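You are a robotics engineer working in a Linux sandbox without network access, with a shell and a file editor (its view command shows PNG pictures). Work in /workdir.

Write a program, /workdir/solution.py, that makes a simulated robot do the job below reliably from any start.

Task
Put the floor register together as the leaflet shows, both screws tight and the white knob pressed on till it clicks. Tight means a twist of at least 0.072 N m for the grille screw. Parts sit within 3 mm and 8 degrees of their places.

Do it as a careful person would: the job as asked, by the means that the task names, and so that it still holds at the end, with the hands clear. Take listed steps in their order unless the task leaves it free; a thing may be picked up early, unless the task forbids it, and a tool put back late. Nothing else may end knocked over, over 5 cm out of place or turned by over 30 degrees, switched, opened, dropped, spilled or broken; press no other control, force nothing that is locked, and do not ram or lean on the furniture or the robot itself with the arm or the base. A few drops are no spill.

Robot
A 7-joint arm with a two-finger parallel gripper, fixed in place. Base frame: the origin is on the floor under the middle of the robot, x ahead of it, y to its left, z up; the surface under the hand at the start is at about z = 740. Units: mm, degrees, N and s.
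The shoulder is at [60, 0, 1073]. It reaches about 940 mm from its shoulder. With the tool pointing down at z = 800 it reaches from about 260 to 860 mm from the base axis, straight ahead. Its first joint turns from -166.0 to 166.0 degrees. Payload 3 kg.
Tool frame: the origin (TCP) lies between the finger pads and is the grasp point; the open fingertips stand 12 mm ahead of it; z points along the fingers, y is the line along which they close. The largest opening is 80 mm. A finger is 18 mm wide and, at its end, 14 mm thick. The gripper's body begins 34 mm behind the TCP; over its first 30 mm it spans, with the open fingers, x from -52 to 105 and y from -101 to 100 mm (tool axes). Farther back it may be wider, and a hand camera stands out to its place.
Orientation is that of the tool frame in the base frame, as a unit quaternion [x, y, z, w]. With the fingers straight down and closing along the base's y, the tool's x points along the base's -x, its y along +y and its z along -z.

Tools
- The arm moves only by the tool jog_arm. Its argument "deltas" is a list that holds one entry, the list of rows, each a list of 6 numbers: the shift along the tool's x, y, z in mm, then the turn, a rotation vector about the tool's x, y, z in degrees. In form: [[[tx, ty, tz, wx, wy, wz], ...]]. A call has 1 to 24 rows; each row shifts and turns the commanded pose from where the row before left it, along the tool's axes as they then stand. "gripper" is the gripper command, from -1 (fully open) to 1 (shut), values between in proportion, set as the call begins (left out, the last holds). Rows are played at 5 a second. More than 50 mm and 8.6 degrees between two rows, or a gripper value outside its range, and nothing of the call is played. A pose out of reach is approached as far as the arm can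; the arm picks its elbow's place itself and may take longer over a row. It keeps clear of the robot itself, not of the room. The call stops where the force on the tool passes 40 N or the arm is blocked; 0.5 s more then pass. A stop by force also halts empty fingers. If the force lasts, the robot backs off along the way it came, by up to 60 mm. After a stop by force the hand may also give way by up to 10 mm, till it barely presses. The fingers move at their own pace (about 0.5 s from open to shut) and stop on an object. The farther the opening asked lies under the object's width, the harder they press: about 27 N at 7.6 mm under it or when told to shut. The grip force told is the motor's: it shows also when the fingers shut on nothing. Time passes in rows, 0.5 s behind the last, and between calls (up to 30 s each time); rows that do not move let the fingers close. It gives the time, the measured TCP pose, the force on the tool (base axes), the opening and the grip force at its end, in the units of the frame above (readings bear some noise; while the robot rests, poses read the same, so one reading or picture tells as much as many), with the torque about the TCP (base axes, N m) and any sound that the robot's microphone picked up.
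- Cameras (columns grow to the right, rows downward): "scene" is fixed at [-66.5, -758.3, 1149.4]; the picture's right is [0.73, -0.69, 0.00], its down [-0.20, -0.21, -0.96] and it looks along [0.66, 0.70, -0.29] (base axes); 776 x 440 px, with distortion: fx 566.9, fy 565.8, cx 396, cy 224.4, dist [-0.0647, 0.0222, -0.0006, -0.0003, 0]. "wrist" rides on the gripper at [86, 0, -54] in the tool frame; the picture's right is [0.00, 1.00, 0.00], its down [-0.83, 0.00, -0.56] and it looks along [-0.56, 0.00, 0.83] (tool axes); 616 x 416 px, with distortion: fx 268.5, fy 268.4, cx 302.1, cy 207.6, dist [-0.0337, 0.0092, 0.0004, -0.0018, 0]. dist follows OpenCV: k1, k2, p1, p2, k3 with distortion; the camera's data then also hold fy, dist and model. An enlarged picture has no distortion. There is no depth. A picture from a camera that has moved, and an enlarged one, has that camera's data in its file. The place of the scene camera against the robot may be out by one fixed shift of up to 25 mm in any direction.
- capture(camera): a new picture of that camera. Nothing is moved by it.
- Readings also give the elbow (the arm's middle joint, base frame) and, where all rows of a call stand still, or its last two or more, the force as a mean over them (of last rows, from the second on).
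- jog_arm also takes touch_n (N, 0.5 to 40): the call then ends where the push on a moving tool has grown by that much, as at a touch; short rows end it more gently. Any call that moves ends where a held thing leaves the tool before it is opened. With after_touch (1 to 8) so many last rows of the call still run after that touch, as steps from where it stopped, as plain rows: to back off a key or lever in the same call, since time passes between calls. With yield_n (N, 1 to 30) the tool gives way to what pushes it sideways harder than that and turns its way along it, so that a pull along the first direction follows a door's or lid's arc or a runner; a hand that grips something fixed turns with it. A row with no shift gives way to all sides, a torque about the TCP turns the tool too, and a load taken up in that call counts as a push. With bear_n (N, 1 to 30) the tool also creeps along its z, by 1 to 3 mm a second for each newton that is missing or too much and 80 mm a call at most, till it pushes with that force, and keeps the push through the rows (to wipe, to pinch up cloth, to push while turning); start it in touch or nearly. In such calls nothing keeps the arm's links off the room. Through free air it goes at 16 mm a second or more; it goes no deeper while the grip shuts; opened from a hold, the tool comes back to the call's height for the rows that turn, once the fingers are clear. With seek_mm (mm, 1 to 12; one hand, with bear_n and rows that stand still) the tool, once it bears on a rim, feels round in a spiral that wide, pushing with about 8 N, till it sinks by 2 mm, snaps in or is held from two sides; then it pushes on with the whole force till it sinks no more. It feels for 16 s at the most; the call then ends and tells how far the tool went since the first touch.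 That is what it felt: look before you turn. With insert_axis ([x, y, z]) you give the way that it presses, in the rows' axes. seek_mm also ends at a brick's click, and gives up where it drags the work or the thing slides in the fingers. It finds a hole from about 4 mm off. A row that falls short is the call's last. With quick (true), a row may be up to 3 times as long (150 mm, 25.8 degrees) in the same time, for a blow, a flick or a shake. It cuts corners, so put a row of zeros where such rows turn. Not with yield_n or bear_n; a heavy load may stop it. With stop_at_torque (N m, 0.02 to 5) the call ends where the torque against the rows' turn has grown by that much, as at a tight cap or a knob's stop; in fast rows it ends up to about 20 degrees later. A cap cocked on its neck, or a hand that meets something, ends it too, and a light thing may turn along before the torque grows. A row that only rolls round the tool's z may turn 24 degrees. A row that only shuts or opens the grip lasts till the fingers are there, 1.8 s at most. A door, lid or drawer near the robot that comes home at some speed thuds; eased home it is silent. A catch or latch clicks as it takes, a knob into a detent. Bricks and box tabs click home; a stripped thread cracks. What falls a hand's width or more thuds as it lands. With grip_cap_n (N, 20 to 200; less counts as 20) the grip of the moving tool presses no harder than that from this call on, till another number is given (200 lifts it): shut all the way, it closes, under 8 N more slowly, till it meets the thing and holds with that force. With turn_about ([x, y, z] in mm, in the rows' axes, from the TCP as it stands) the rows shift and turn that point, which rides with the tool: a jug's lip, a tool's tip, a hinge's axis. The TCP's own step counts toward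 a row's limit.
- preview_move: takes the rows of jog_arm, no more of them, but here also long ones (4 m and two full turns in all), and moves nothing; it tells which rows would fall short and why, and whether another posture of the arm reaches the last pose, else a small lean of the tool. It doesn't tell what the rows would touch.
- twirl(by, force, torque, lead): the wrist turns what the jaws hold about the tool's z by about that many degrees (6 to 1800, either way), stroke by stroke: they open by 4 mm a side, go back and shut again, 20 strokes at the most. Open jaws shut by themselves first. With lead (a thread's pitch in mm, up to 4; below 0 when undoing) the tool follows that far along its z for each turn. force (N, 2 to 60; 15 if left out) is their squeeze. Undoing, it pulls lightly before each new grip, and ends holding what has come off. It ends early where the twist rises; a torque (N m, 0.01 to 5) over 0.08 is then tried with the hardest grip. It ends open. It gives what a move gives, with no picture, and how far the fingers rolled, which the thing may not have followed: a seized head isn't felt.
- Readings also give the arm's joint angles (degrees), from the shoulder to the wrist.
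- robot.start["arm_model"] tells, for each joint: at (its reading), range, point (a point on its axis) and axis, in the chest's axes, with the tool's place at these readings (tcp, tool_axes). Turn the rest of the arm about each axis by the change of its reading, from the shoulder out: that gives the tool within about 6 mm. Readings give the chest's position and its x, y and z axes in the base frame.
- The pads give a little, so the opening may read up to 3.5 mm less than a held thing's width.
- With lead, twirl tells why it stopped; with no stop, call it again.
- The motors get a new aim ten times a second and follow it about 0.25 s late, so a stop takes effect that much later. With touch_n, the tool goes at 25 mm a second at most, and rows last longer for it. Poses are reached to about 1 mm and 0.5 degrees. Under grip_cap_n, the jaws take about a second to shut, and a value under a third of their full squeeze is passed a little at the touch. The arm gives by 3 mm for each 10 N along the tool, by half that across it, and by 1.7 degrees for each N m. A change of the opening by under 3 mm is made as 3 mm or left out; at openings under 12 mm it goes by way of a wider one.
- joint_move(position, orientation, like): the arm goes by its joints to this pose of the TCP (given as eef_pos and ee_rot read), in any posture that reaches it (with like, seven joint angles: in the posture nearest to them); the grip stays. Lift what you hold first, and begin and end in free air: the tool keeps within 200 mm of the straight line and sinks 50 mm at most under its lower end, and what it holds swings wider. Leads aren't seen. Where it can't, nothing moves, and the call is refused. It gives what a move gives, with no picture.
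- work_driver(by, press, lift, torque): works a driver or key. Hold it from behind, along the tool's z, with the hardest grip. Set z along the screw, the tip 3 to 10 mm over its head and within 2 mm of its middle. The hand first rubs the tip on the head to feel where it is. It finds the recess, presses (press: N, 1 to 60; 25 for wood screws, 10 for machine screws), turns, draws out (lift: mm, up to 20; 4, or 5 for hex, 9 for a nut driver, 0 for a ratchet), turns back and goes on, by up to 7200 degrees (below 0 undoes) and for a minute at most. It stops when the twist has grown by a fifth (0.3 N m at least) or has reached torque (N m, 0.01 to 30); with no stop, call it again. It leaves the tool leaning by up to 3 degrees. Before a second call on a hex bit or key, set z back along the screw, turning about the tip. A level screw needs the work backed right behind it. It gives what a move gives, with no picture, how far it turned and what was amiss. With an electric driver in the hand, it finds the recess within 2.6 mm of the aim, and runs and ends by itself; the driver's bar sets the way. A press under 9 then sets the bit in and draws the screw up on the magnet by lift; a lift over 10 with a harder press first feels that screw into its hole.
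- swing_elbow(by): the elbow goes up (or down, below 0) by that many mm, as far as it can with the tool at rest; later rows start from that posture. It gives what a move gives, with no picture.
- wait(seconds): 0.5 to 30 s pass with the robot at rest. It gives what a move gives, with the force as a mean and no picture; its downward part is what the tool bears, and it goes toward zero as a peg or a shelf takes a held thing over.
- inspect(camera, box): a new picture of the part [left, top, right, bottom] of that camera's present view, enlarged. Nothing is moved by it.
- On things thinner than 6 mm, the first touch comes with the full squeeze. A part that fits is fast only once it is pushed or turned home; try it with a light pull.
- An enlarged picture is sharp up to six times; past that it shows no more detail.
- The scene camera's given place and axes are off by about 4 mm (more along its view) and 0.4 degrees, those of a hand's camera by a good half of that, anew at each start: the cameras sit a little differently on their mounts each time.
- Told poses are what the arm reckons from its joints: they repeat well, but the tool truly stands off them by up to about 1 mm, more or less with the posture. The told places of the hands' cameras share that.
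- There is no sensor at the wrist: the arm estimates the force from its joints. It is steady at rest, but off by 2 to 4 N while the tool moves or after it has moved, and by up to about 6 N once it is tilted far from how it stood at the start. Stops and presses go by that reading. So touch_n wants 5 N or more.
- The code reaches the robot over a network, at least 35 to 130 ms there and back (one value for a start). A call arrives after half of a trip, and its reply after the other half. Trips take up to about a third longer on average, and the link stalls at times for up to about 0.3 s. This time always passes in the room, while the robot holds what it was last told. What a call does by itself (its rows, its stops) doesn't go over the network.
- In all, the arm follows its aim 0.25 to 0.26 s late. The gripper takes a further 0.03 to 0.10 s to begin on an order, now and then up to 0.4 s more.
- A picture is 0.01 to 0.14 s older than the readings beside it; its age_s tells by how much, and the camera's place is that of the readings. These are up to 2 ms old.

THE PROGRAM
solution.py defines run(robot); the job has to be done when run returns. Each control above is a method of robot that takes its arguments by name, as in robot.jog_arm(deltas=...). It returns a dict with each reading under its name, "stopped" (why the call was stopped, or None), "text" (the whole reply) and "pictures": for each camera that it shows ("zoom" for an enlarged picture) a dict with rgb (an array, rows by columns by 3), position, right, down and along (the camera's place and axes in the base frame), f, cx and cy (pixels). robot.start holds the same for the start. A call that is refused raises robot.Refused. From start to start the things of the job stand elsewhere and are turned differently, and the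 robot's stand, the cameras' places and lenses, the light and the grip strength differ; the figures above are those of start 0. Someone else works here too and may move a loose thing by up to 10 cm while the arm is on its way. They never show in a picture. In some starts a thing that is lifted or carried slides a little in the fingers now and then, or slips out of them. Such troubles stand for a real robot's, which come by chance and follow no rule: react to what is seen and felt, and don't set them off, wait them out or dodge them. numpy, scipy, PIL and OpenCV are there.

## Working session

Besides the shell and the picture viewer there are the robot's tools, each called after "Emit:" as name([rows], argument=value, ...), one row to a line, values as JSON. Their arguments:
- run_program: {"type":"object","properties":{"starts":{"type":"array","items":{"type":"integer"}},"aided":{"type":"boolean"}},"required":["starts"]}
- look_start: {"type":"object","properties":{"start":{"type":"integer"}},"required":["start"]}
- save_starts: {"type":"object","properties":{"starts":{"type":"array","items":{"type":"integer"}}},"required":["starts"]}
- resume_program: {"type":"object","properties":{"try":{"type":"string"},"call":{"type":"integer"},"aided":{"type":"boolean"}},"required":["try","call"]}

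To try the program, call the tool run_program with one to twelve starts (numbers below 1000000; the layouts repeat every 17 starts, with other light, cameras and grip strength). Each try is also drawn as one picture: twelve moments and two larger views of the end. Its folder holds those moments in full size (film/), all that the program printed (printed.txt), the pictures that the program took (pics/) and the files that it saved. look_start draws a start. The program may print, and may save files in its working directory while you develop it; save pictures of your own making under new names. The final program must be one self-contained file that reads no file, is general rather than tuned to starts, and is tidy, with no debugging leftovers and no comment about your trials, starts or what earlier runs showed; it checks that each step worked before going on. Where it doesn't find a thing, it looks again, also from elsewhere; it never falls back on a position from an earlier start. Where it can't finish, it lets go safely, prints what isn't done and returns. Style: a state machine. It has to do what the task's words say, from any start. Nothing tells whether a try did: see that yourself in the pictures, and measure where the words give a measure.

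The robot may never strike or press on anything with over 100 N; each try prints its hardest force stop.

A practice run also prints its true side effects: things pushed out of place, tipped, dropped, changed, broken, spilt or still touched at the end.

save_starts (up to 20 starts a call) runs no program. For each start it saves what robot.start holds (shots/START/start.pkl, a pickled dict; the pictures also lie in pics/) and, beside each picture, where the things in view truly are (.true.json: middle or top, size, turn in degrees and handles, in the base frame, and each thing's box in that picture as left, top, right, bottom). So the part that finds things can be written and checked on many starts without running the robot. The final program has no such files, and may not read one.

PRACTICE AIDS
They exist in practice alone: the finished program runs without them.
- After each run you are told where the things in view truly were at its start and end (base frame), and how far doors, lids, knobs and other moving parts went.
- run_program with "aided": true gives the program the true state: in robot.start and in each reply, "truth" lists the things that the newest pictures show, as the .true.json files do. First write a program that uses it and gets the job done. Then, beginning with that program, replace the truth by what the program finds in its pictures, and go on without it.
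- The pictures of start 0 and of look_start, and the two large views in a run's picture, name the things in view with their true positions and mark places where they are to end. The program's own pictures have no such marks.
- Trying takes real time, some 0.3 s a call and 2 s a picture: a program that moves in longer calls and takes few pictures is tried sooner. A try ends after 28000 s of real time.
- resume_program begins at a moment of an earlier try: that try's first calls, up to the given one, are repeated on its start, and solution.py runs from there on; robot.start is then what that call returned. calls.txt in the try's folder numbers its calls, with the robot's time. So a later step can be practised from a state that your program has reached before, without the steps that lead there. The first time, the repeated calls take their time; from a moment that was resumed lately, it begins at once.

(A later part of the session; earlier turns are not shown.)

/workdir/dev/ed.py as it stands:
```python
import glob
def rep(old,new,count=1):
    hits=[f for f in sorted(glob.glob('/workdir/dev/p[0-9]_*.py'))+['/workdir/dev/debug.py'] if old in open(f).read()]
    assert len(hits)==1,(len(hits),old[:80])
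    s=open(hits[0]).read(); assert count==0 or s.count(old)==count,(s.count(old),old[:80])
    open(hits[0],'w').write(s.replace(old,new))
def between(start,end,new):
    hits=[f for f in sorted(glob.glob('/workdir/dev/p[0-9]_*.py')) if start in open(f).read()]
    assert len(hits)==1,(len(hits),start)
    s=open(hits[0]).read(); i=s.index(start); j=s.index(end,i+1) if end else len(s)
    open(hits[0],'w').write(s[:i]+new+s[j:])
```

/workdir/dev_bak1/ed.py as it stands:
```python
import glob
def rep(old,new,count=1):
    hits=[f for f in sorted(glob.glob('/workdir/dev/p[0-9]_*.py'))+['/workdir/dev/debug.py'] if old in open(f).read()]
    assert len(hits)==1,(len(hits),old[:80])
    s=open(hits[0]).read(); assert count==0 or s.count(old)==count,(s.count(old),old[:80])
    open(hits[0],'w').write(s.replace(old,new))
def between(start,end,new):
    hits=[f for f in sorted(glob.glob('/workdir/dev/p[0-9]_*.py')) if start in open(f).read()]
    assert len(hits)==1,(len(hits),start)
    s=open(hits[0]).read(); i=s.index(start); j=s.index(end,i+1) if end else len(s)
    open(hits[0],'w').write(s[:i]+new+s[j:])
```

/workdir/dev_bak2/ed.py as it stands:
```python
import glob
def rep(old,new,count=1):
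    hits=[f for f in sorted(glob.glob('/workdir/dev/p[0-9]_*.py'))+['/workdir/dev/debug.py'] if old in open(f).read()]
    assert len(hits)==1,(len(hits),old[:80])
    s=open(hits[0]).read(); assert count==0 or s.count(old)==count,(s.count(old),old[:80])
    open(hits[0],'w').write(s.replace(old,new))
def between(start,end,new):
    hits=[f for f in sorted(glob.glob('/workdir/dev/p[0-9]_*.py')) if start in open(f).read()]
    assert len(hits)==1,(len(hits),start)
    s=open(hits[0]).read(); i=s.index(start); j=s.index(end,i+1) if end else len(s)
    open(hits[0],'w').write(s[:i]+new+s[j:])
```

```bash
cd /workdir; ls -la dev tmp/*.py | head -60; wc -l dev/p*.py; cat -n tmp/e2.py
```

```text
-rw-r--r-- 1 agent agent 104053 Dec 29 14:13 tmp/all.py
-rw-r--r-- 1 agent agent    561 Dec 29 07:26 tmp/c.py
-rw-r--r-- 1 agent agent   1917 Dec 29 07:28 tmp/cal.py
-rw-r--r-- 1 agent agent   2463 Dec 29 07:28 tmp/cal2.py
-rw-r--r-- 1 agent agent   3827 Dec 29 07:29 tmp/cal3.py
-rw-r--r-- 1 agent agent    628 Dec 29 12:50 tmp/collect.py
-rw-r--r-- 1 agent agent   1000 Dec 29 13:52 tmp/d.py
-rw-r--r-- 1 agent agent   6469 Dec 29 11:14 tmp/e.py
-rw-r--r-- 1 agent agent   5705 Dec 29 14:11 tmp/e1.py
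-rw-r--r-- 1 agent agent  15777 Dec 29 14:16 tmp/e2.py
-rw-r--r-- 1 agent agent   1344 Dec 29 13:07 tmp/k.py
-rw-r--r-- 1 agent agent    352 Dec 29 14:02 tmp/k1.py
-rw-r--r-- 1 agent agent    306 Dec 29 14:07 tmp/k2.py
-rw-r--r-- 1 agent agent   1265 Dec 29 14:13 tmp/k3.py
-rw-r--r-- 1 agent agent    769 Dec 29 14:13 tmp/k4.py
-rw-r--r-- 1 agent agent    561 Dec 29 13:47 tmp/l.py
-rw-r--r-- 1 agent agent    744 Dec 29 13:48 tmp/l2.py
-rw-r--r-- 1 agent agent    719 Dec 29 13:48 tmp/l3.py
-rw-r--r-- 1 agent agent    561 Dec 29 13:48 tmp/l4.py
-rw-r--r-- 1 agent agent    861 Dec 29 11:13 tmp/o.py
-rw-r--r-- 1 agent agent   1744 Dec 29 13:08 tmp/s.py
-rw-r--r-- 1 agent agent    587 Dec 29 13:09 tmp/s2.py
-rw-r--r-- 1 agent agent   1473 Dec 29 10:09 tmp/x1.py
-rw-r--r-- 1 agent agent     88 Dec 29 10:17 tmp/x2.py

dev:
total 192
drwxr-xr-x  2 agent agent  4096 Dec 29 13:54 .
drwxr-xr-x 10 agent agent  4096 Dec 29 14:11 ..
-rw-r--r--  1 agent agent  4156 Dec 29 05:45 base.py
-rw-r--r--  1 agent agent   905 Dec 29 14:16 build.py
-rw-r--r--  1 agent agent  6800 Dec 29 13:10 debug.py
-rw-r--r--  1 agent agent   635 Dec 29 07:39 ed.py
-rwxr-xr-x  1 agent agent   609 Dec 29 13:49 ev.sh
-rw-r--r--  1 agent agent   574 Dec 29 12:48 fits.py
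-rwxr-xr-x  1 agent agent   407 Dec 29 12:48 lg.sh
-rw-r--r--  1 agent agent   699 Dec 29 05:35 mont.py
-rw-r--r--  1 agent agent  3336 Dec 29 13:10 p0_base.py
-rw-r--r--  1 agent agent 16563 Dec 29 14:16 p1_vision.py
-rw-r--r--  1 agent agent  6356 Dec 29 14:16 p2_parts.py
-rw-r--r--  1 agent agent 12895 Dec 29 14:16 p3_arm.py
-rw-r--r--  1 agent agent 28292 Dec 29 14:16 p4_job.py
-rw-r--r--  1 agent agent 10698 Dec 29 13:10 p5_steps.py
-rw-r--r--  1 agent agent 15873 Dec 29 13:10 p6_screws.py
-rw-r--r--  1 agent agent 10155 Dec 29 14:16 p7_driver.py
-rw-r--r--  1 agent agent  7751 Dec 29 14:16 p9_run.py
-rw-r--r--  1 agent agent  2181 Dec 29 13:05 survey_test.py
-rw-r--r--  1 agent agent  7993 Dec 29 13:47 t.py
-rw-r--r--  1 agent agent   885 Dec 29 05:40 tools.py
-rw-r--r--  1 agent agent  1337 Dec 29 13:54 x_knob.py
   128 dev/p0_base.py
   347 dev/p1_vision.py
   117 dev/p2_parts.py
   290 dev/p3_arm.py
   548 dev/p4_job.py
   227 dev/p5_steps.py
   317 dev/p6_screws.py
   206 dev/p7_driver.py
   168 dev/p9_run.py
  2348 total
     1	import sys; sys.path.insert(0,'/workdir/dev')
     2	from ed import *
     3	rep('[(0, 9.6), (14, 9.6), (18, 8)], sides=48','[(0, 9.95), (14.2, 10), (18, 7.6)], sides=48')
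     4	between('class Small(NamedTuple)','class Grip(NamedTuple)','')
     5	between('SMALL = {"screw"','GRIPS = {','')
     6	rep('''    "block": Sought(BLOCK''','''    "screw": Sought(SCREW, SCREW, 6, range(0, 360, 30), (25, 25), 0.3),
     7	    "block": Sought(BLOCK''')
     8	rep('''    "tie bar": [Grip((0, 0, 38), (0, 1, 0), 4), Grip((0, 0, 38), (1, 0, 0), 15)],''',
     9	'''    "tie bar": [Grip((0, 0, 36), (0, 1, 0), 4), Grip((0, 0, 49), (1, 0, 0), 5.5),
    10	                Grip((0, 0, 34), (1, 0, 0), 15, 6)],''')
    11	rep('Grip((0, 0, 8), (0, 1, 0), 19.2)','Grip((0, 0, 8), (0, 1, 0), 19.5)')
    12	between('    def specks(self','    def hull(self','''    def speck(self, tone, point, reach, areas):
    13	        """The middle pixel of the patch of a tone, of such an area, that is nearest the point."""
    14	        scale = self.pixels_per_mm(point)
    15	        patches = cv2.GaussianBlur(self.tone(tone), (0, 0), 0.4 * scale) * self.free_mask([]) > 0.7
    16	        _, _, stats, middles = cv2.connectedComponentsWithStats(patches.astype(np.uint8))
    17	        found = [(np.linalg.norm(middle - self.project(point)) / scale, tuple(middle))
    18	                 for middle, area in zip(middles[1:], stats[1:, cv2.CC_STAT_AREA] / scale ** 2)
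    19	                 if areas[0] < area < areas[1]]
    20	        return np.array(min(found)[1]) if found and min(found)[0] < reach else None
    21	
    22	''')
    23	rep('''self.search_small(kind, spot) if kind in SMALL else self.search_long(kind, spot)''','''self.search_long(kind, spot) if kind in LONG else self.search_small(kind, spot)''')
    24	between('    def search_small(self','    def three_views(self','''    def search_small(self, kind, spot):
    25	        sought, bench = SOUGHT[kind], self.bench
    26	        picture = self.view(spot, 300, None, 86, 170, 80)
    27	        hiders = [apply(*part) for part in self.lookalikes(1)] if kind == "screw" else []
    28	        plan = Plan([picture], make_pose(spot + sought.level * UP), (200, 200), 1, hiders)
    29	        for pose, _ in plan.search(sought.mark, sought.yaws, 5, sought.apart, 3, 0.8 * sought.least):
    30	            pixel = picture.project(apply(pose, sought.mark.middle * [1, 1, 0]))
    31	            level = bench.level_under(picture.on_level(pixel, TABLE + 70))
    32	            place = picture.on_level(pixel, level + sought.level)
    33	            if bench.bears(place):
    34	                pose = self.locate_screw(place) if kind == "screw" else self.locate_knob(place - 7.5 * UP)
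    35	                if pose is not None:
    36	                    return pose
    37	        return None
    38	
    39	    def locate_screw(self, place):
    40	        """Looks at a brass speck from two sides; gives its pose if it is a screw."""
    41	        pictures, rays = [], []
    42	        for side, elevation in ((-35, 82), (45, 55)):
    43	            try:
    44	                picture = self.view(place, 165, heading(place) + side, elevation, span=34, width=40)
    45	            except OutOfReach:
    46	                return None
    47	            pixel = picture.speck("brass", place, 25, (40, 260))
    48	            if pixel is None:
    49	                return None
    50	            pictures.append(picture)
    51	            rays.append((picture.eye, picture.ray(pixel)))
    52	            place = picture.on_level(pixel, place[2])
    53	        middle = meeting(rays, place)
    54	        for picture, (eye, ray) in zip(pictures, rays):
    55	            picture.pose = shifted(picture.pose, middle - eye - ((middle - eye) @ ray) * ray)
    56	        guesses = [nudged(make_pose(middle, turn_z(yaw) @ turn([0, pitch, 0])), [-6.5, 0, 0, 0, 0, 0])
    57	                   for pitch in range(-81, 90, 18) for yaw in range(0, 360, 15)]
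    58	        guesses.sort(key=lambda pose: -sum(
    59	            sample(p.tone("brass"), p.project(apply(pose, SCREW.corners * 0.9))).mean() for p in pictures))
    60	        best = best_fit(fit_shape(SCREW, pictures, guess, (3, 3, 3, 0, 25, 25), 3, slack=0.5)
    61	                        for guess in guesses[:4])
    62	        return best.pose if best.score > 0.5 else None
    63	
    64	    def locate_knob(self, middle):
    65	        """Looks at a white speck from three sides; gives its pose if it is the knob."""
    66	        pictures, fits = self.three_views(middle, 42), []
    67	        for pitch, pace in ((0, 360), (30, 60), (60, 30), (90, 10), (120, 30), (150, 60), (180, 360)):
    68	            for yaw in range(0, 360, pace):
    69	                rot = turn_z(yaw) @ turn([0, pitch, 0])
    70	                each = [fit_shape(KNOB_BODY, [picture], make_pose(middle - 9 * rot[:, 2], rot),
    71	                                  (4, 4, 4, 0, 0, 0), 6, slack=0.3) for picture in pictures]
    72	                rays = [(picture.eye, unit(apply(fit.pose, [0, 0, 9]) - picture.eye))
    73	                        for picture, fit in zip(pictures, each)]
    74	                score = np.mean([fit.score for fit in each]) + 0.05 * (pitch % 90 == 0)
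    75	                fits.append(Fit(make_pose(meeting(rays, middle), rot), score, 0))
    76	        best = best_fit(fits)
    77	        middle, rot = best.pose[:3, 3], best.pose[:3, :3]
    78	        if abs(rot[2, 2]) > 0.99:
    79	            face = middle + drum(2, [(9, 1.5), (9, 6.2)])
    80	            bore, ring = sample(pictures[1].tone("white"), pictures[1].project(face)).reshape(2, -1).mean(1)
    81	            rot = turn([0, 180 * (bore < ring - 0.4), 0])
    82	        return make_pose(middle - 9 * rot[:, 2], rot) if best.score > 0.5 else None
    83	
    84	''')
    85	rep('''    def pinch(self, thing, grip, widths, aside=0.0):''','''    def pinch(self, thing, grip, widths, aside=0.0, sink=2.5):''')
    86	rep('''arm.feel(-16.5 * UP, 6)''','''arm.feel(-(14 + sink) * UP, 6)''')
    87	between('    @staticmethod\n    def righting','    def grip_offers','''    @staticmethod
    88	    def righting(kind, up, turns):
    89	        """(cost, turn): of these turns of the hand, the one that brings the tool's up nearest to up."""
    90	        leans = np.degrees(np.arccos(np.clip(turns[:, 2] @ up, -1, 1)))
    91	        costs = leans / (2 if kind == "tie bar" else 6) + 3 * np.abs(turns[:, 2, 1])
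    92	        return costs.min(), turns[costs.argmin()]
    93	
    94	''')
    95	rep('''        point = apply(pose, grip.point)
    96	        for across''','''        point = apply(pose, grip.point)
    97	        turns = LAYING_TURNS[LAYING_TURNS[:, 2, 0] > -(grip.point[2] + 18) / 100]
    98	        for across''')
    99	rep('self.righting(thing.kind, up)[0]','self.righting(thing.kind, up, turns)[0]')
   100	rep('''        _, lean = self.righting(self.held.kind, hold[:3, 2])
   101	        lowest = (np.r_[load, np.concatenate(fingertips(self.arm.width))] @ lean.T)[:, 2].min()
   102	''','''        low, body = np.r_[load, np.concatenate(fingertips(self.arm.width))], hand_skin(20)
   103	        spare = (body[body[:, 2] < -15] @ LAYING_TURNS[:, 2].T).min(0) - (low @ LAYING_TURNS[:, 2].T).min(0)
   104	        _, lean = self.righting(self.held.kind, hold[:3, 2], LAYING_TURNS[spare > 4.5])
   105	        lowest = (low @ lean[2]).min()
   106	''')
   107	rep('''plan = self.cheapest(offers, least_room=8, spare=12, load=load)''','''plan = self.cheapest(offers, least_room=4, spare=8, load=load)''')
   108	rep('''        return plan[1] @ hold
   109	''','''        return plan[1] @ hold
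   110	''')
   111	
   112	# ---- job
   113	between('MOST_VISITS = 7','    # -- the frame','''MOST_VISITS = 9
   114	
   115	
   116	class Job(Hands):
   117	    """A state machine: each step does one thing, checks it and names the next step.
   118	
   119	    A step that names none leaves the choice to next_task.
   120	    """
   121	
   122	    def __init__(self, robot):
   123	        super().__init__(robot)
   124	        self.frame, self.grille = None, None
   125	        self.fitted = {}
   126	        self.empty_holes = list(HOLES)
   127	        self.loose_heads = {}
   128	        self.driver_home = None
   129	        self.done = set()
   130	
   131	    def wanted(self):
   132	        counts = {"grille": 1, "tie bar": 1, "driver": 1, "louver": len(self.empty_slots()),
   133	                  "knob": 1, "block": 1}
   134	        return {kind: 0 if kind in self.done else count for kind, count in counts.items()}
   135	
   136	    def empty_slots(self):
   137	        return [x for x in SLOTS if x not in self.fitted]
   138	
   139	    def in_frame(self, x, z):
   140	        return nudged(self.frame, [x, 0, z, 0, 0, 0])
   141	
   142	''')
   143	rep('''            self.survey()
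   144	        for bar in self.bench.all("tie bar"):
   145	            self.bench.add("stand", raised(bar.pose, TABLE - bar.place[2]))
   146	        return self.take_louver
   147	''','''            self.survey()
   148	        for bar in self.bench.all("tie bar"):
   149	            self.note_stand(bar)
   150	''')
   151	rep('for x in self.empty_slots)\n            for height','for x in self.empty_slots())\n            for height')
   152	rep('''        plans = [(self.plan_louver(louver), louver) for louver in self.need("louver")]
   153	        plans = [(plan, louver) for plan, louver in plans if plan]
   154	        if not plans:
   155	            self.bench.forget(*self.bench.all("louver"))
   156	            raise Trouble("no louver can be gripped")
   157	''','''        louvers = self.need("louver")
   158	        plans = [(self.plan_louver(louver), louver) for louver in louvers]
   159	        plans = [(plan, louver) for plan, louver in plans if plan]
   160	        if not plans:
   161	            raise self.lose(self.chance.choice(louvers), "no louver lies handy")
   162	''')
   163	between('    def seat_louver(self):',None,'''    def seat_louver(self):
   164	        arm = self.arm
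   165	        slot = min(self.empty_slots(), key=lambda x: arm.strain(self.hand_for(self.in_frame(x, LEDGE))))
   166	        self.travel(self.hand_for(self.in_frame(slot, RIM_HEIGHT + 25)))
   167	        for _ in range(4):
   168	            arm.go(self.hand_for(self.in_frame(slot, RIM_HEIGHT + 7)), step=10)
   169	            picture = self.camera.take(apply(self.in_frame(slot, RIM_HEIGHT), box(40, 66, (0, 15))))
   170	            self.check_hold(ROD, picture, (3, 0.5, 3, 2, 0, 0.3), least=0.6)
   171	            frame = self.refit_frame(picture, LOUVER.placed(arm.pose @ self.held.pose))
   172	            seat = nudged(frame, [slot, 0, LEDGE, 0, 0, 0])
   173	            arm.settle(self.hand_for(raised(seat, RIM_HEIGHT - LEDGE + 3)), (1.5, 0.4, 1.5))
   174	            if not arm.feel(-(RIM_HEIGHT - LEDGE - 3) * UP, 10, step=3):
   175	                arm.feel(-9 * UP)
   176	            if (arm.pose @ self.held.pose)[2, 3] < seat[2, 3] + 1.8:
   177	                break
   178	        else:
   179	            raise Trouble("the louver does not go down into its notches")
   180	        self.let_go(26, 60)
   181	        if not self.louver_seated(slot, self.close_up(LOUVER, seat, 10)):
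   182	            raise Trouble("the louver is not seen in its notches")
   183	        self.note_fitted("louver", self.in_frame(slot, LEDGE))
   184	
   185	    def louver_seated(self, slot, picture):
   186	        seat = self.in_frame(slot, LEDGE)
   187	        fit = fit_shape(LOUVER, [picture], seat, (4, 1, 0, 0, 0, 4), 5)
   188	        miss = offset(seat, fit.pose)
   189	        return fit.score > 0.35 and abs(miss[0]) < 3.5 and abs(miss[5]) < 3
   190	
   191	    def check_louvers(self):
   192	        picture = self.view(self.in_frame(0, LEDGE)[:3, 3], 290, yaw_of(self.bench.pose) + 90, 88, 175, 80)
   193	        for slot in SLOTS:
   194	            if not (self.louver_seated(slot, picture) or self.louver_seated(
   195	                    slot, self.view(self.in_frame(slot, LEDGE)[:3, 3], 200, None, 88, 80, 60))):
   196	                self.bench.forget(self.fitted[slot])
   197	                self.stray = Thing("louver", self.fitted.pop(slot).pose)
   198	                raise Trouble("a louver does not lie in its notches")
   199	        return self.take_bar
   200	
   201	    # -- tie bar
   202	
   203	    def note_stand(self, bar):
   204	        """A bar that is off the table sits in its stand."""
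   205	        if bar.place[2] > TABLE + 2.5:
   206	            self.bench.forget(*self.bench.all("stand"))
   207	            self.bench.add("stand", raised(bar.pose, TABLE - bar.place[2]))
   208	
   209	    def plan_bar(self, bar):
   210	        offers = []
   211	        for end, tilt in itertools.product((0, 180), (0, -10)):
   212	            hold = make_pose([0, 0, 37], hand_down(end, tilt))
   213	            strain = min(self.arm.strain(self.bar_seat(way) @ hold) for way in (0, 180))
   214	            offers.append((abs(tilt) / 4 + 6 * strain ** 2, bar.pose @ hold, 26, hold))
   215	        return self.cheapest(offers, [bar])
   216	
   217	    def take_bar(self):
   218	        bar = self.need("tie bar")[0]
   219	        facing = heading(bar.place)
   220	        side = facing + wrap(yaw_of(bar.pose) + 90 - facing, 180)
   221	        pictures = [self.view(apply(bar.pose, BAR.middle), 250, side, 55, span=160)]
   222	        self.refit(bar, BAR, pictures, (8, 8, 0, 0, 0, 8))
   223	        plan = self.plan_bar(bar)
   224	        if plan is None:
   225	            raise self.lose(bar, "the tie bar does not stand handy")
   226	        _, grasp, width, hold = plan
   227	        self.travel(raised(grasp, 60), width)
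   228	        pictures.append(self.camera.take(apply(bar.pose, box(100, 25, (0, 54)))))
   229	        self.refit(bar, BAR, pictures, (3, 3, 1.5, 3, 0.5, 2), 4)
   230	        self.note_stand(bar)
   231	        self.take_hold(bar, bar.pose @ hold, (1.5, 6))
   232	        self.centre_hold((0, 0, 37))
   233	        self.arm.rise(25, step=4)
   234	        return self.seat_bar
   235	
   236	    def bar_seat(self, way, frame=None):
   237	        return nudged(self.frame if frame is None else frame, [0, 0, BAR_LEVEL, 0, 0, way])
   238	
   239	    def seat_bar(self):
   240	        arm = self.arm
   241	        way = min((0, 180), key=lambda way: arm.strain(self.hand_for(self.bar_seat(way))))
   242	        self.travel(self.hand_for(raised(self.bar_seat(way), 60)))
   243	        for along in (0, 1.5, -1.5, 3, -3):
   244	            arm.go(self.hand_for(raised(self.bar_seat(way), 22)), step=8)
   245	            picture = self.camera.take()
   246	            self.check_hold(BAR, picture, (0, 0.5, 0, 0.3, 0, 1))
   247	            frame = self.refit_frame(picture, [])
   248	            seat = nudged(self.bar_seat(way, frame), [along, 0, 0, 0, 0, 0])
   249	            arm.settle(self.hand_for(raised(seat, 17)), (0.6, 0.5, 1.5))
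   250	            arm.feel(-20 * UP, 10)
   251	            if (arm.pose @ self.held.pose)[2, 3] < seat[2, 3] + 1.8:
   252	                break
   253	        else:
   254	            raise Trouble("the tie bar does not go down onto the pins")
   255	        self.let_go(24, 60)
   256	        self.note_fitted("tie bar", self.bar_seat(0))
   257	
   258	    def check_bar(self):
   259	        seat = self.bar_seat(0)
   260	        for aside, elevation in ((90, 50), (110, 60)):
   261	            picture = self.view(apply(seat, BAR.middle), 230, yaw_of(self.bench.pose) + aside, elevation, 160)
   262	            fit = fit_shape(BAR_BACK, [picture], seat, (4, 0.8, 4, 0, 2, 0.5), 5)
   263	            miss = offset(seat, fit.pose)
   264	            if fit.score > 0.4 and abs(miss[0]) < 3 and abs(miss[2]) < 3.5 and abs(miss[4]) < 1.6:
   265	                return self.clear_screws
   266	        self.done.remove("tie bar")
   267	        raise self.lose(self.bench.all("tie bar")[0], "the tie bar does not sit on the pins")
   268	
   269	''')
   270	# ---- screws, grille
   271	between('    def locate_screw(self, place):\n        """Looks at a brass speck from two sides; gives its pose if it is a screw."""\n        pictures, rays = [], []\n        for side, elevation in ((-35, 82), (45, 55)):\n            try:\n                picture = self.view(place, 165, heading(place) + side, elevation, span=34, width=40)\n            except OutOfReach:\n                return None\n            pixel = picture.speck("brass", place, 25, (40, 260))\n            if pixel is None:\n                return None\n            pictures.append(picture)\n            rays.append((picture.eye, picture.ray(pixel)))\n            place = picture.on_level(pixel, place[2])\n        middle = meeting(rays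, place)\n        for picture, (eye, ray) in zip(pictures, rays):\n            picture.pose = shifted(picture.pose, middle - eye - ((middle - eye) @ ray) * ray)\n        guesses = [nudged(make_pose(middle, turn_z(yaw) @ turn([0, pitch, 0])), [-6.5, 0, 0, 0, 0, 0])\n                   for pitch in range(-81, 90, 18) for yaw in range(0, 360, 15)]\n        guesses.sort(key=lambda pose: -sum(\n            sample(p.tone("brass"), p.project(apply(pose, SCREW.corners * 0.9))).mean() for p in pictures))\n        best = best_fit(fit_shape(SCREW, pictures, guess, (3, 3, 3, 0, 25, 25), 3, slack=0.5)\n                        for guess in guesses[:4])\n        return best.pose if best.score > 0.5 else None\n\n    def find_screws','    def find_screws','')
```

```bash
cd /workdir; cat dev/p0_base.py dev/p1_vision.py
```

```text
"""Assembles a floor register: louvers, tie bar, grille, two screws and the slide knob.

All lengths are mm and all angles degrees. Poses are 4x4 matrices; a part's pose has its origin
under the part's middle and x along the register's length.
"""
import collections
import contextlib
import functools
import itertools
import math
from typing import NamedTuple

import cv2
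import numpy as np
from scipy.spatial.transform import Rotation

TABLE = 740.0
UP = np.array([0.0, 0.0, 1.0])


class Trouble(Exception):
    """A step went wrong in a way that a fresh look may mend."""


class OutOfReach(Trouble):
    """The arm fell short of a pose."""


# ---------------------------------------------------------------- geometry

def unit(v):
    v = np.asarray(v, float)
    return v / np.maximum(np.linalg.norm(v, axis=-1, keepdims=True), 1e-9)


def wrap(angle, period=360.0):
    return (angle + period / 2) % period - period / 2


def turn(vector):
    """Rotation matrix of a rotation vector."""
    return cv2.Rodrigues(np.radians(np.asarray(vector, float)))[0]


def turn_vector(rot):
    return Rotation.from_matrix(rot).as_rotvec(degrees=True)


def turn_z(angle):
    return turn([0, 0, angle])


def turn_onto(a, b):
    """The shortest rotation that takes direction a to direction b."""
    a, b = unit(a), unit(b)
    axis = np.cross(a, b)
    if np.linalg.norm(axis) < 1e-8:
        axis = np.cross(a, [0.6, 0.8, 0.0])
    return turn(unit(axis) * angle_between(a, b))


def angle_between(a, b):
    return math.degrees(math.acos(np.clip(unit(a) @ unit(b), -1, 1)))


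def heading(v):
    return math.degrees(math.atan2(v[1], v[0]))


def make_pose(position, rot=None):
    pose = np.eye(4)
    pose[:3, 3] = position
    if rot is not None:
        pose[:3, :3] = rot
    return pose


def flat_pose(x, y, yaw, z=TABLE):
    return make_pose([x, y, z], turn_z(yaw))


def inverse(pose):
    return make_pose(-pose[:3, :3].T @ pose[:3, 3], pose[:3, :3].T)


def apply(pose, points):
    return np.asarray(points, float) @ pose[:3, :3].T + pose[:3, 3]


def shifted(pose, shift):
    return make_pose(pose[:3, 3] + shift, pose[:3, :3])


def raised(pose, height):
    return shifted(pose, height * UP)


def nudged(pose, step):
    """The pose after a shift and a turn, both in its own axes."""
    return pose @ make_pose(step[:3], turn(step[3:6]))


def offset(pose, other):
    """The step that nudges pose to other."""
    relative = inverse(pose) @ other
    return np.r_[relative[:3, 3], turn_vector(relative[:3, :3])]


def yaw_of(pose):
    return heading(pose[:3, 0])


def meeting(rays, near):
    """The point nearest to all (origin, direction) rays; near settles what they leave open."""
    across = [np.eye(3) - np.outer(ray, ray) for _, ray in rays]
    return np.linalg.solve(sum(across) + 1e-3 * np.eye(3),
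                           sum(a @ eye for a, (eye, _) in zip(across, rays)) + 1e-3 * near)


def hand_down(yaw, tilt=0.0, roll=0.0):
    """Fingers down, the camera looking toward yaw; tilt lifts the fingers that way."""
    return turn_z(yaw) @ turn([0, -tilt, 0]) @ turn([roll, 0, 0]) @ np.diag([-1.0, 1.0, -1.0])


def hand_yaw(pose):
    """The hand's yaw, unwrapped as the last joint reaches it."""
    middle = heading(pose[:3, 3]) + 45
    return middle + wrap(heading(pose[:3, 1]) - 90 - middle)


# ---------------------------------------------------------------- seeing

def box(x, y, z):
    """Corners of a box; each argument is a range, or a half width about zero."""
    spans = [s if isinstance(s, tuple) else (-s, s) for s in (x, y, z)]
    return np.array([[a, b, c] for a in spans[0] for b in spans[1] for c in spans[2]], float)


def drum(axis, profile, middle=(0, 0, 0), sides=24):
    """Corners of a round convex solid along an axis (0 to 2), from (place, radius) pairs."""
    angles = np.linspace(0, 2 * np.pi, sides, endpoint=False)
    rings = [np.stack([np.full(sides, float(at)), r * np.cos(angles), r * np.sin(angles)], 1)
             for at, r in profile]
    return np.roll(np.concatenate(rings), axis, 1) + middle


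def box_gaps(corners, points):
    """How far points lie from a box; below zero inside it."""
    beyond = np.abs(points - corners.mean(0)) - np.ptp(corners, axis=0) / 2
    return np.linalg.norm(np.maximum(beyond, 0), axis=-1) + np.minimum(beyond.max(-1), 0)


def sample(image, pixels):
    pixels = np.asarray(pixels, np.float32)
    grid = pixels.reshape(len(pixels), -1, 2)
    return cv2.remap(image, grid, None, cv2.INTER_LINEAR,
                     borderMode=cv2.BORDER_REPLICATE).reshape(pixels.shape[:-1])


def depth_in(polygon, pixels):
    """How far pixels lie inside a convex polygon; below zero outside."""
    sides = unit(np.roll(polygon, -1, 0) - polygon)
    away = pixels[:, None] - polygon
    return (sides[:, 0] * away[..., 1] - sides[:, 1] * away[..., 0]).min(1)


class Lens:
    """A camera at a pose whose axes are right, down and along."""

    def __init__(self, shot, pose):
        self.pose = pose
        self.focal = np.array([shot["f"], shot.get("fy", shot["f"])], float)
        self.centre = np.array([shot["cx"], shot["cy"]], float) - 0.5
        self.bend = np.array(shot.get("dist", np.zeros(5)), float)
        self.size = np.array(shot["rgb"].shape[1::-1])

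    @property
    def eye(self):
        return self.pose[:3, 3]

    def bent(self, flat):
        k1, k2, p1, p2, k3 = self.bend
        x, y = flat[..., 0], flat[..., 1]
        r2 = np.minimum(x * x + y * y, 4.0)
        swell = 1 + r2 * (k1 + r2 * (k2 + r2 * k3))
        return np.stack([x * swell + 2 * p1 * x * y + p2 * (r2 + 2 * x * x),
                         y * swell + 2 * p2 * x * y + p1 * (r2 + 2 * y * y)], -1)

    def flatten(self, points):
        local = apply(inverse(self.pose), points)
        return local[..., :2] / np.maximum(local[..., 2:], 1.0)

    def project(self, points):
        return self.bent(self.flatten(points)) * self.focal + self.centre

    def ray(self, pixel):
        seen = flat = (np.asarray(pixel, float) - self.centre) / self.focal
        for _ in range(5):
            flat = flat + seen - self.bent(flat)
        return unit(self.pose[:3, :3] @ np.r_[flat, 1.0])

    def on_level(self, pixel, z):
        ray = self.ray(pixel)
        return self.eye + ray * (z - self.eye[2]) / ray[2]

    def shows(self, pixels, margin=3):
        return np.all((pixels > margin) & (pixels < self.size - 1 - margin), -1)

    def pixels_per_mm(self, point):
        return self.focal[0] / max(apply(inverse(self.pose), point)[2], 20.0)


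class Picture(Lens):
    """A picture, with maps ("tones") in each of which one material is near 1 and wood near 0."""

    # Weights of the red-to-green and green-to-blue hues, and the lowest level.
    TONES = {"copper": (4.0, 0.0, -0.2), "red": (1.8, -1.3, -0.2), "brass": (-2.2, 2.0, -0.2),
             "pale": (-1.5, -4.5, -0.5), "sallow": (1.5, 4.5, -0.2)}

    def __init__(self, shot, pose, tint=(0.0, 0.0), hiders=()):
        super().__init__(shot, pose)
        self.logs = np.log(cv2.GaussianBlur(shot["rgb"].astype(np.float32), (0, 0), 0.7) + 6)
        self.tint = tint
        self.hiders = list(hiders)
        self.tones = {}

    def hues(self):
        return self.logs[..., 0] - self.logs[..., 1], self.logs[..., 1] - self.logs[..., 2]

    def tone(self, name):
        if name not in self.tones:
            if name in ("dark", "steel", "bright"):
                light = np.exp(self.logs).mean(2)
                level = (1 - light / np.percentile(light, 80)) * (-2.5 if name == "bright" else 1.2)
                level = np.clip(level, -0.4, 1.2)
            elif name == "shade":
                level = -1.2 * self.logs.mean(2)
            elif name == "white":
                level = 2.2 * self.logs[..., 2]
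            else:
                *weights, lowest = self.TONES[name]
                level = np.clip(sum(weight * (hue - base) for weight, hue, base
                                    in zip(weights, self.hues(), self.tint)), lowest, 1.2)
                if name == "pale":
                    level = np.minimum(level, np.maximum(2 * (0.75 - self.tone("dark")), -0.1))
            self.tones[name] = level.astype(np.float32)
        return self.tones[name]

    def speck(self, tone, point, reach, areas):
        """The middle pixel of the patch of a tone, of such an area, that is nearest the point."""
        scale = self.pixels_per_mm(point)
        patches = cv2.GaussianBlur(self.tone(tone), (0, 0), 0.4 * scale) * self.free_mask([]) > 0.7
        _, _, stats, middles = cv2.connectedComponentsWithStats(patches.astype(np.uint8))
        found = [(np.linalg.norm(middle - self.project(point)) / scale, tuple(middle))
                 for middle, area in zip(middles[1:], stats[1:, cv2.CC_STAT_AREA] / scale ** 2)
                 if areas[0] < area < areas[1]]
        return np.array(min(found)[1]) if found and min(found)[0] < reach else None

    def hull(self, points):
        flat = self.flatten(points)
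        order = cv2.convexHull(flat.astype(np.float32), returnPoints=False)[:, 0]
        return flat[order], order

    def hidden(self, points, solids, margin):
        """Which points fall within so many pixels of the solids' images."""
        flat = self.flatten(points)
        hidden = np.zeros(len(flat), bool)
        for solid in solids:
            hidden |= depth_in(self.hull(solid)[0], flat) > -margin / self.focal[0]
        return hidden

    def free_mask(self, hiders):
        mask = np.ones(self.size[::-1], np.float32)
        for solid in self.hiders + list(hiders):
            ring = solid[self.hull(solid)[1]]
            corners = self.project(np.linspace(ring, np.roll(ring, -1, 0), 6, axis=1))
            cv2.fillPoly(mask, [np.clip(corners, -9000, 9000).reshape(-1, 2).astype(np.int32)], 0.0)
        return mask


class Shape:
    """A part as convex solids, each with its tone (None where a solid only hides others)."""

    def __init__(self, *solids, sharp=None):
        self.solids = solids
        self.sharp = sharp
        self.corners = np.concatenate([corners for _, corners in solids])
        self.middle = (self.corners.min(0) + self.corners.max(0)) / 2

    def placed(self, pose):
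        return [apply(pose, corners) for _, corners in self.solids]

    def outline(self, picture, pose, hiders):
        """Per tone: points of the visible outline (part's axes), their pixels and normals."""
        placed = self.placed(pose)
        for index, (tone, corners) in enumerate(self.solids):
            if tone is None:
                continue
            ring = corners[picture.hull(placed[index])[1]]
            ring = np.r_[ring, ring[:1]]
            lengths = np.linalg.norm(np.diff(picture.flatten(apply(pose, ring)), axis=0), axis=1)
            run = np.r_[0, np.cumsum(np.minimum(lengths * picture.focal[0], 1500))]
            marks = np.arange(1.0, run[-1] - 0.3, max(3.0, run[-1] / 400))
            if len(marks) < 4:
                continue
            points, ahead = (np.stack([np.interp(at, run, ring[:, k]) for k in range(3)], 1)
                             for at in (marks, marks + 0.2))
            world = apply(pose, points)
            pixels = picture.project(world)
            along = unit(picture.project(apply(pose, ahead)) - pixels)
            keep = picture.shows(pixels) & ~picture.hidden(world, picture.hiders + hiders, 3)
            keep &= ~picture.hidden(world, placed[:index] + placed[index + 1:], 1)
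            if self.sharp:
                keep &= self.sharp(points)
            if keep.any():
                yield tone, points[keep], pixels[keep], along[keep, ::-1] * [1, -1]


def find_edges(tone, pixels, normals, reach, blur):
    """Along each normal: where the tone falls most, and by how much."""
    pitch = max(0.5, blur / 2)
    span = int(math.ceil(reach / pitch))
    steps = np.arange(-span - 4, span + 5) * pitch
    levels = sample(tone, pixels[:, None] + steps[:, None] * normals[:, None])
    falls = (levels[:, 1:-5] + levels[:, 2:-4] - levels[:, 4:-2] - levels[:, 5:-1]) / 2
    steps = steps[3:-3]
    best = 1 + np.argmax((falls * (1 - 0.4 * (steps / steps[-1]) ** 2))[:, 1:-1], 1)
    before, peak, after = (falls[np.arange(len(falls)), best + k] for k in (-1, 0, 1))
    nudge = np.clip((after - before) / np.maximum(2 * (2 * peak - before - after), 1e-6), -1, 1)
    return steps[best] + nudge * pitch, peak


class Fit(NamedTuple):
    pose: np.ndarray
    score: float
    count: int


def fit_shape(shape, pictures, guess, spread, reach, hiders=(), slack=0.4):
    """Moves a shape until its outline lies on the pictures' edges.

    spread tells how far each of the six coordinates may be off the guess (0: not at all), reach
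    how far the edges are sought. The score is the share of the outline that meets an edge.
    """
    spread = np.array(spread, float)
    free = np.flatnonzero(spread)
    step = np.zeros(6)
    met = np.zeros(0)
    for share in (1, 1, 0.6, 0.4, 0.25, 0.15, 0, 0):
        pose = nudged(guess, step)
        probes = [nudged(guess, step + 0.01 * np.eye(6)[k]) for k in free]
        rows = []
        for picture in pictures:
            scale = picture.pixels_per_mm(apply(pose, shape.middle))
            close = max(1.0, slack * scale)
            near = max(2 * close, share * reach * scale)
            for tone, points, pixels, normals in shape.outline(picture, pose, list(hiders)):
                gaps, falls = find_edges(picture.tone(tone), pixels, normals, near,
                                         max(near / 6, min(close, 2.0)))
                slopes = [((picture.project(apply(probe, points)) - pixels) * normals).sum(1) * 100
                          for probe in probes]
                rows.append(np.column_stack([gaps / close, falls, np.full(len(gaps), near / close)]
                                            + [slope / close for slope in slopes]))
        if not rows:
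            return Fit(guess, 0.0, 0)
        rows = np.concatenate(rows)
        gaps, falls, near, slopes = rows[:, 0], rows[:, 1], rows[:, 2], rows[:, 3:]
        trust = np.clip(falls / 0.3 - 0.2, 0, 1) * 200 / max(len(gaps), 50)
        change = np.zeros(len(free))
        for width in (0.6, 0.4, 0.25, 0.25):
            weights = trust / (1 + ((gaps - slopes @ change) / (near * width)) ** 2) ** 2
            stiff = spread[free] ** -2
            change = np.linalg.solve((slopes.T * weights) @ slopes + np.diag(stiff),
                                     slopes.T @ (weights * gaps) - stiff * step[free])
        step[free] += change
        met = (np.abs(gaps - slopes @ change) < 1) & (falls > 0.12)
    return Fit(nudged(guess, step), float(met.mean()), len(met))


def best_fit(fits):
    return max(fits, key=lambda fit: fit.score, default=Fit(None, 0.0, 0))


def carve(pictures, tone, points):
    """Those of the points that have the tone in every picture."""
    for picture in pictures:
        pixels = picture.project(points)
        shown = picture.shows(pixels)
        columns, rows = np.rint(pixels[shown]).astype(int).T
        toned = cv2.dilate(picture.tone(tone), np.ones((3, 3))) * picture.free_mask([]) > 0.6
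        points = points[shown][toned[rows, columns]]
    return points


def line_through(points, radius, length, chance):
    """The ends of the stretch of line that most points lie near, and which points these are."""
    first, second = points[chance.integers(len(points), size=(2, 400))][:, :, None]
    away, along = points - (first + second) / 2, unit(second - first + 0.1)
    near = (np.linalg.norm(np.cross(away, along), axis=-1) < radius) & (
        np.abs((away * along).sum(-1)) < 0.6 * length)
    near = near[near.sum(1).argmax()]
    middle = points[near].mean(0)
    along = np.linalg.svd(points[near] - middle, full_matrices=False)[2][0]
    return middle + np.outer(np.percentile((points[near] - middle) @ along, (1, 99)), along), near


def outline_contrast(shape, pictures, spots, rot):
    """For each spot: how much darker a shape of flat polygons is just inside than just outside."""
    pairs = []
    for _, corners in shape.solids:
        edge = np.concatenate(np.linspace(corners, np.roll(corners, -1, 0), 4)[:-1])
        inward = 8 * unit(corners.mean(0) - edge)
        pairs.append(np.stack([edge + inward, edge - inward], 1))
    points = spots[:, None, None] + np.concatenate(pairs) @ rot.T
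    total, count = 0.0, 20.0
    for picture in pictures:
        pixels = picture.project(points)
        seen = np.all((sample(picture.free_mask([]), pixels) > 0.99) & picture.shows(pixels), -1)
        shades = sample(cv2.GaussianBlur(picture.tone("shade"), (0, 0), 1.5), pixels)
        total = total + (np.clip(shades[..., 0] - shades[..., 1], -0.4, 0.4) * seen).sum(1)
        count = count + seen.sum(1)
    return total / count


class Plan:
    """Pictures laid flat on a level rectangle: area is a pose, half its half sizes."""

    def __init__(self, pictures, area, half, pitch, hiders=()):
        self.pictures, self.area, self.pitch = pictures, area, pitch
        axes = [np.arange(-h, h + pitch / 2, pitch) for h in half]
        self.grid = apply(area, np.stack(np.meshgrid(*axes, [0.0]), -1)[:, :, 0])
        self.pixels = [picture.project(self.grid) for picture in pictures]
        self.weights = np.array([
            (sample(picture.free_mask(hiders), pixels) > 0.99) * picture.shows(pixels, 1)
            * unit(picture.eye - self.grid)[..., 2] ** 4 * picture.pixels_per_mm(area[:3, 3])
            for picture, pixels in zip(pictures, self.pixels)])
        self.seen = self.weights.max(0) > 0

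    def lay(self, images):
        layers = np.array([sample(image, pixels) for image, pixels in zip(images, self.pixels)])
        return np.take_along_axis(layers, self.weights.argmax(0)[None], 0)[0] * self.seen

    def stencil(self, solids, yaw, band):
        """A kernel: the mean inside the solids less that in a band round them."""
        flats = [(corners @ turn_z(yaw).T)[:, :2] / self.pitch for corners in solids]
        half = (np.abs(np.concatenate(flats)).max(0) + band / self.pitch).astype(int) + 2
        inside = np.zeros(2 * half[::-1] + 1, np.uint8)
        for flat in flats:
            cv2.fillConvexPoly(inside, cv2.convexHull(((flat + half) * 8).astype(np.int32)), 1, shift=3)
        gap = cv2.distanceTransform(1 - inside, cv2.DIST_L2, 3) * self.pitch
        around = (gap > self.pitch) & (gap <= self.pitch + band)
        return (inside / inside.sum() - around / around.sum()).astype(np.float32)

    def search(self, shape, yaws, band, apart, most, least):
        """The best matches of a shape lying flat, as (pose of the level, score)."""
        names = sorted({tone for tone, _ in shape.solids if tone})
        tones = {name: np.clip(self.lay([p.tone(name) for p in self.pictures]), -0.3, 1)
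                 for name in names}
        best = np.full(self.seen.shape, -1.0, np.float32)
        best_yaw = np.zeros(self.seen.shape)
        for yaw in yaws:
            score = np.min([
                cv2.filter2D(tones[name], -1, borderType=cv2.BORDER_CONSTANT, kernel=self.stencil(
                    [corners for tone, corners in shape.solids if tone == name], yaw, band))
                for name in names], 0)
            best_yaw[score > best] = yaw
            best = np.maximum(best, score)
        matches = []
        while len(matches) < most and best.max() > least:
            row, column = np.unravel_index(best.argmax(), best.shape)
            pose = flat_pose(*self.grid[row, column, :2], yaw_of(self.area) + best_yaw[row, column])
            matches.append((pose, float(best[row, column])))
            cv2.ellipse(best, (int(column), int(row)), (np.ones(2) * apart / self.pitch).astype(int),
                        best_yaw[row, column], 0, 360, -1.0, -1)
        return matches
```

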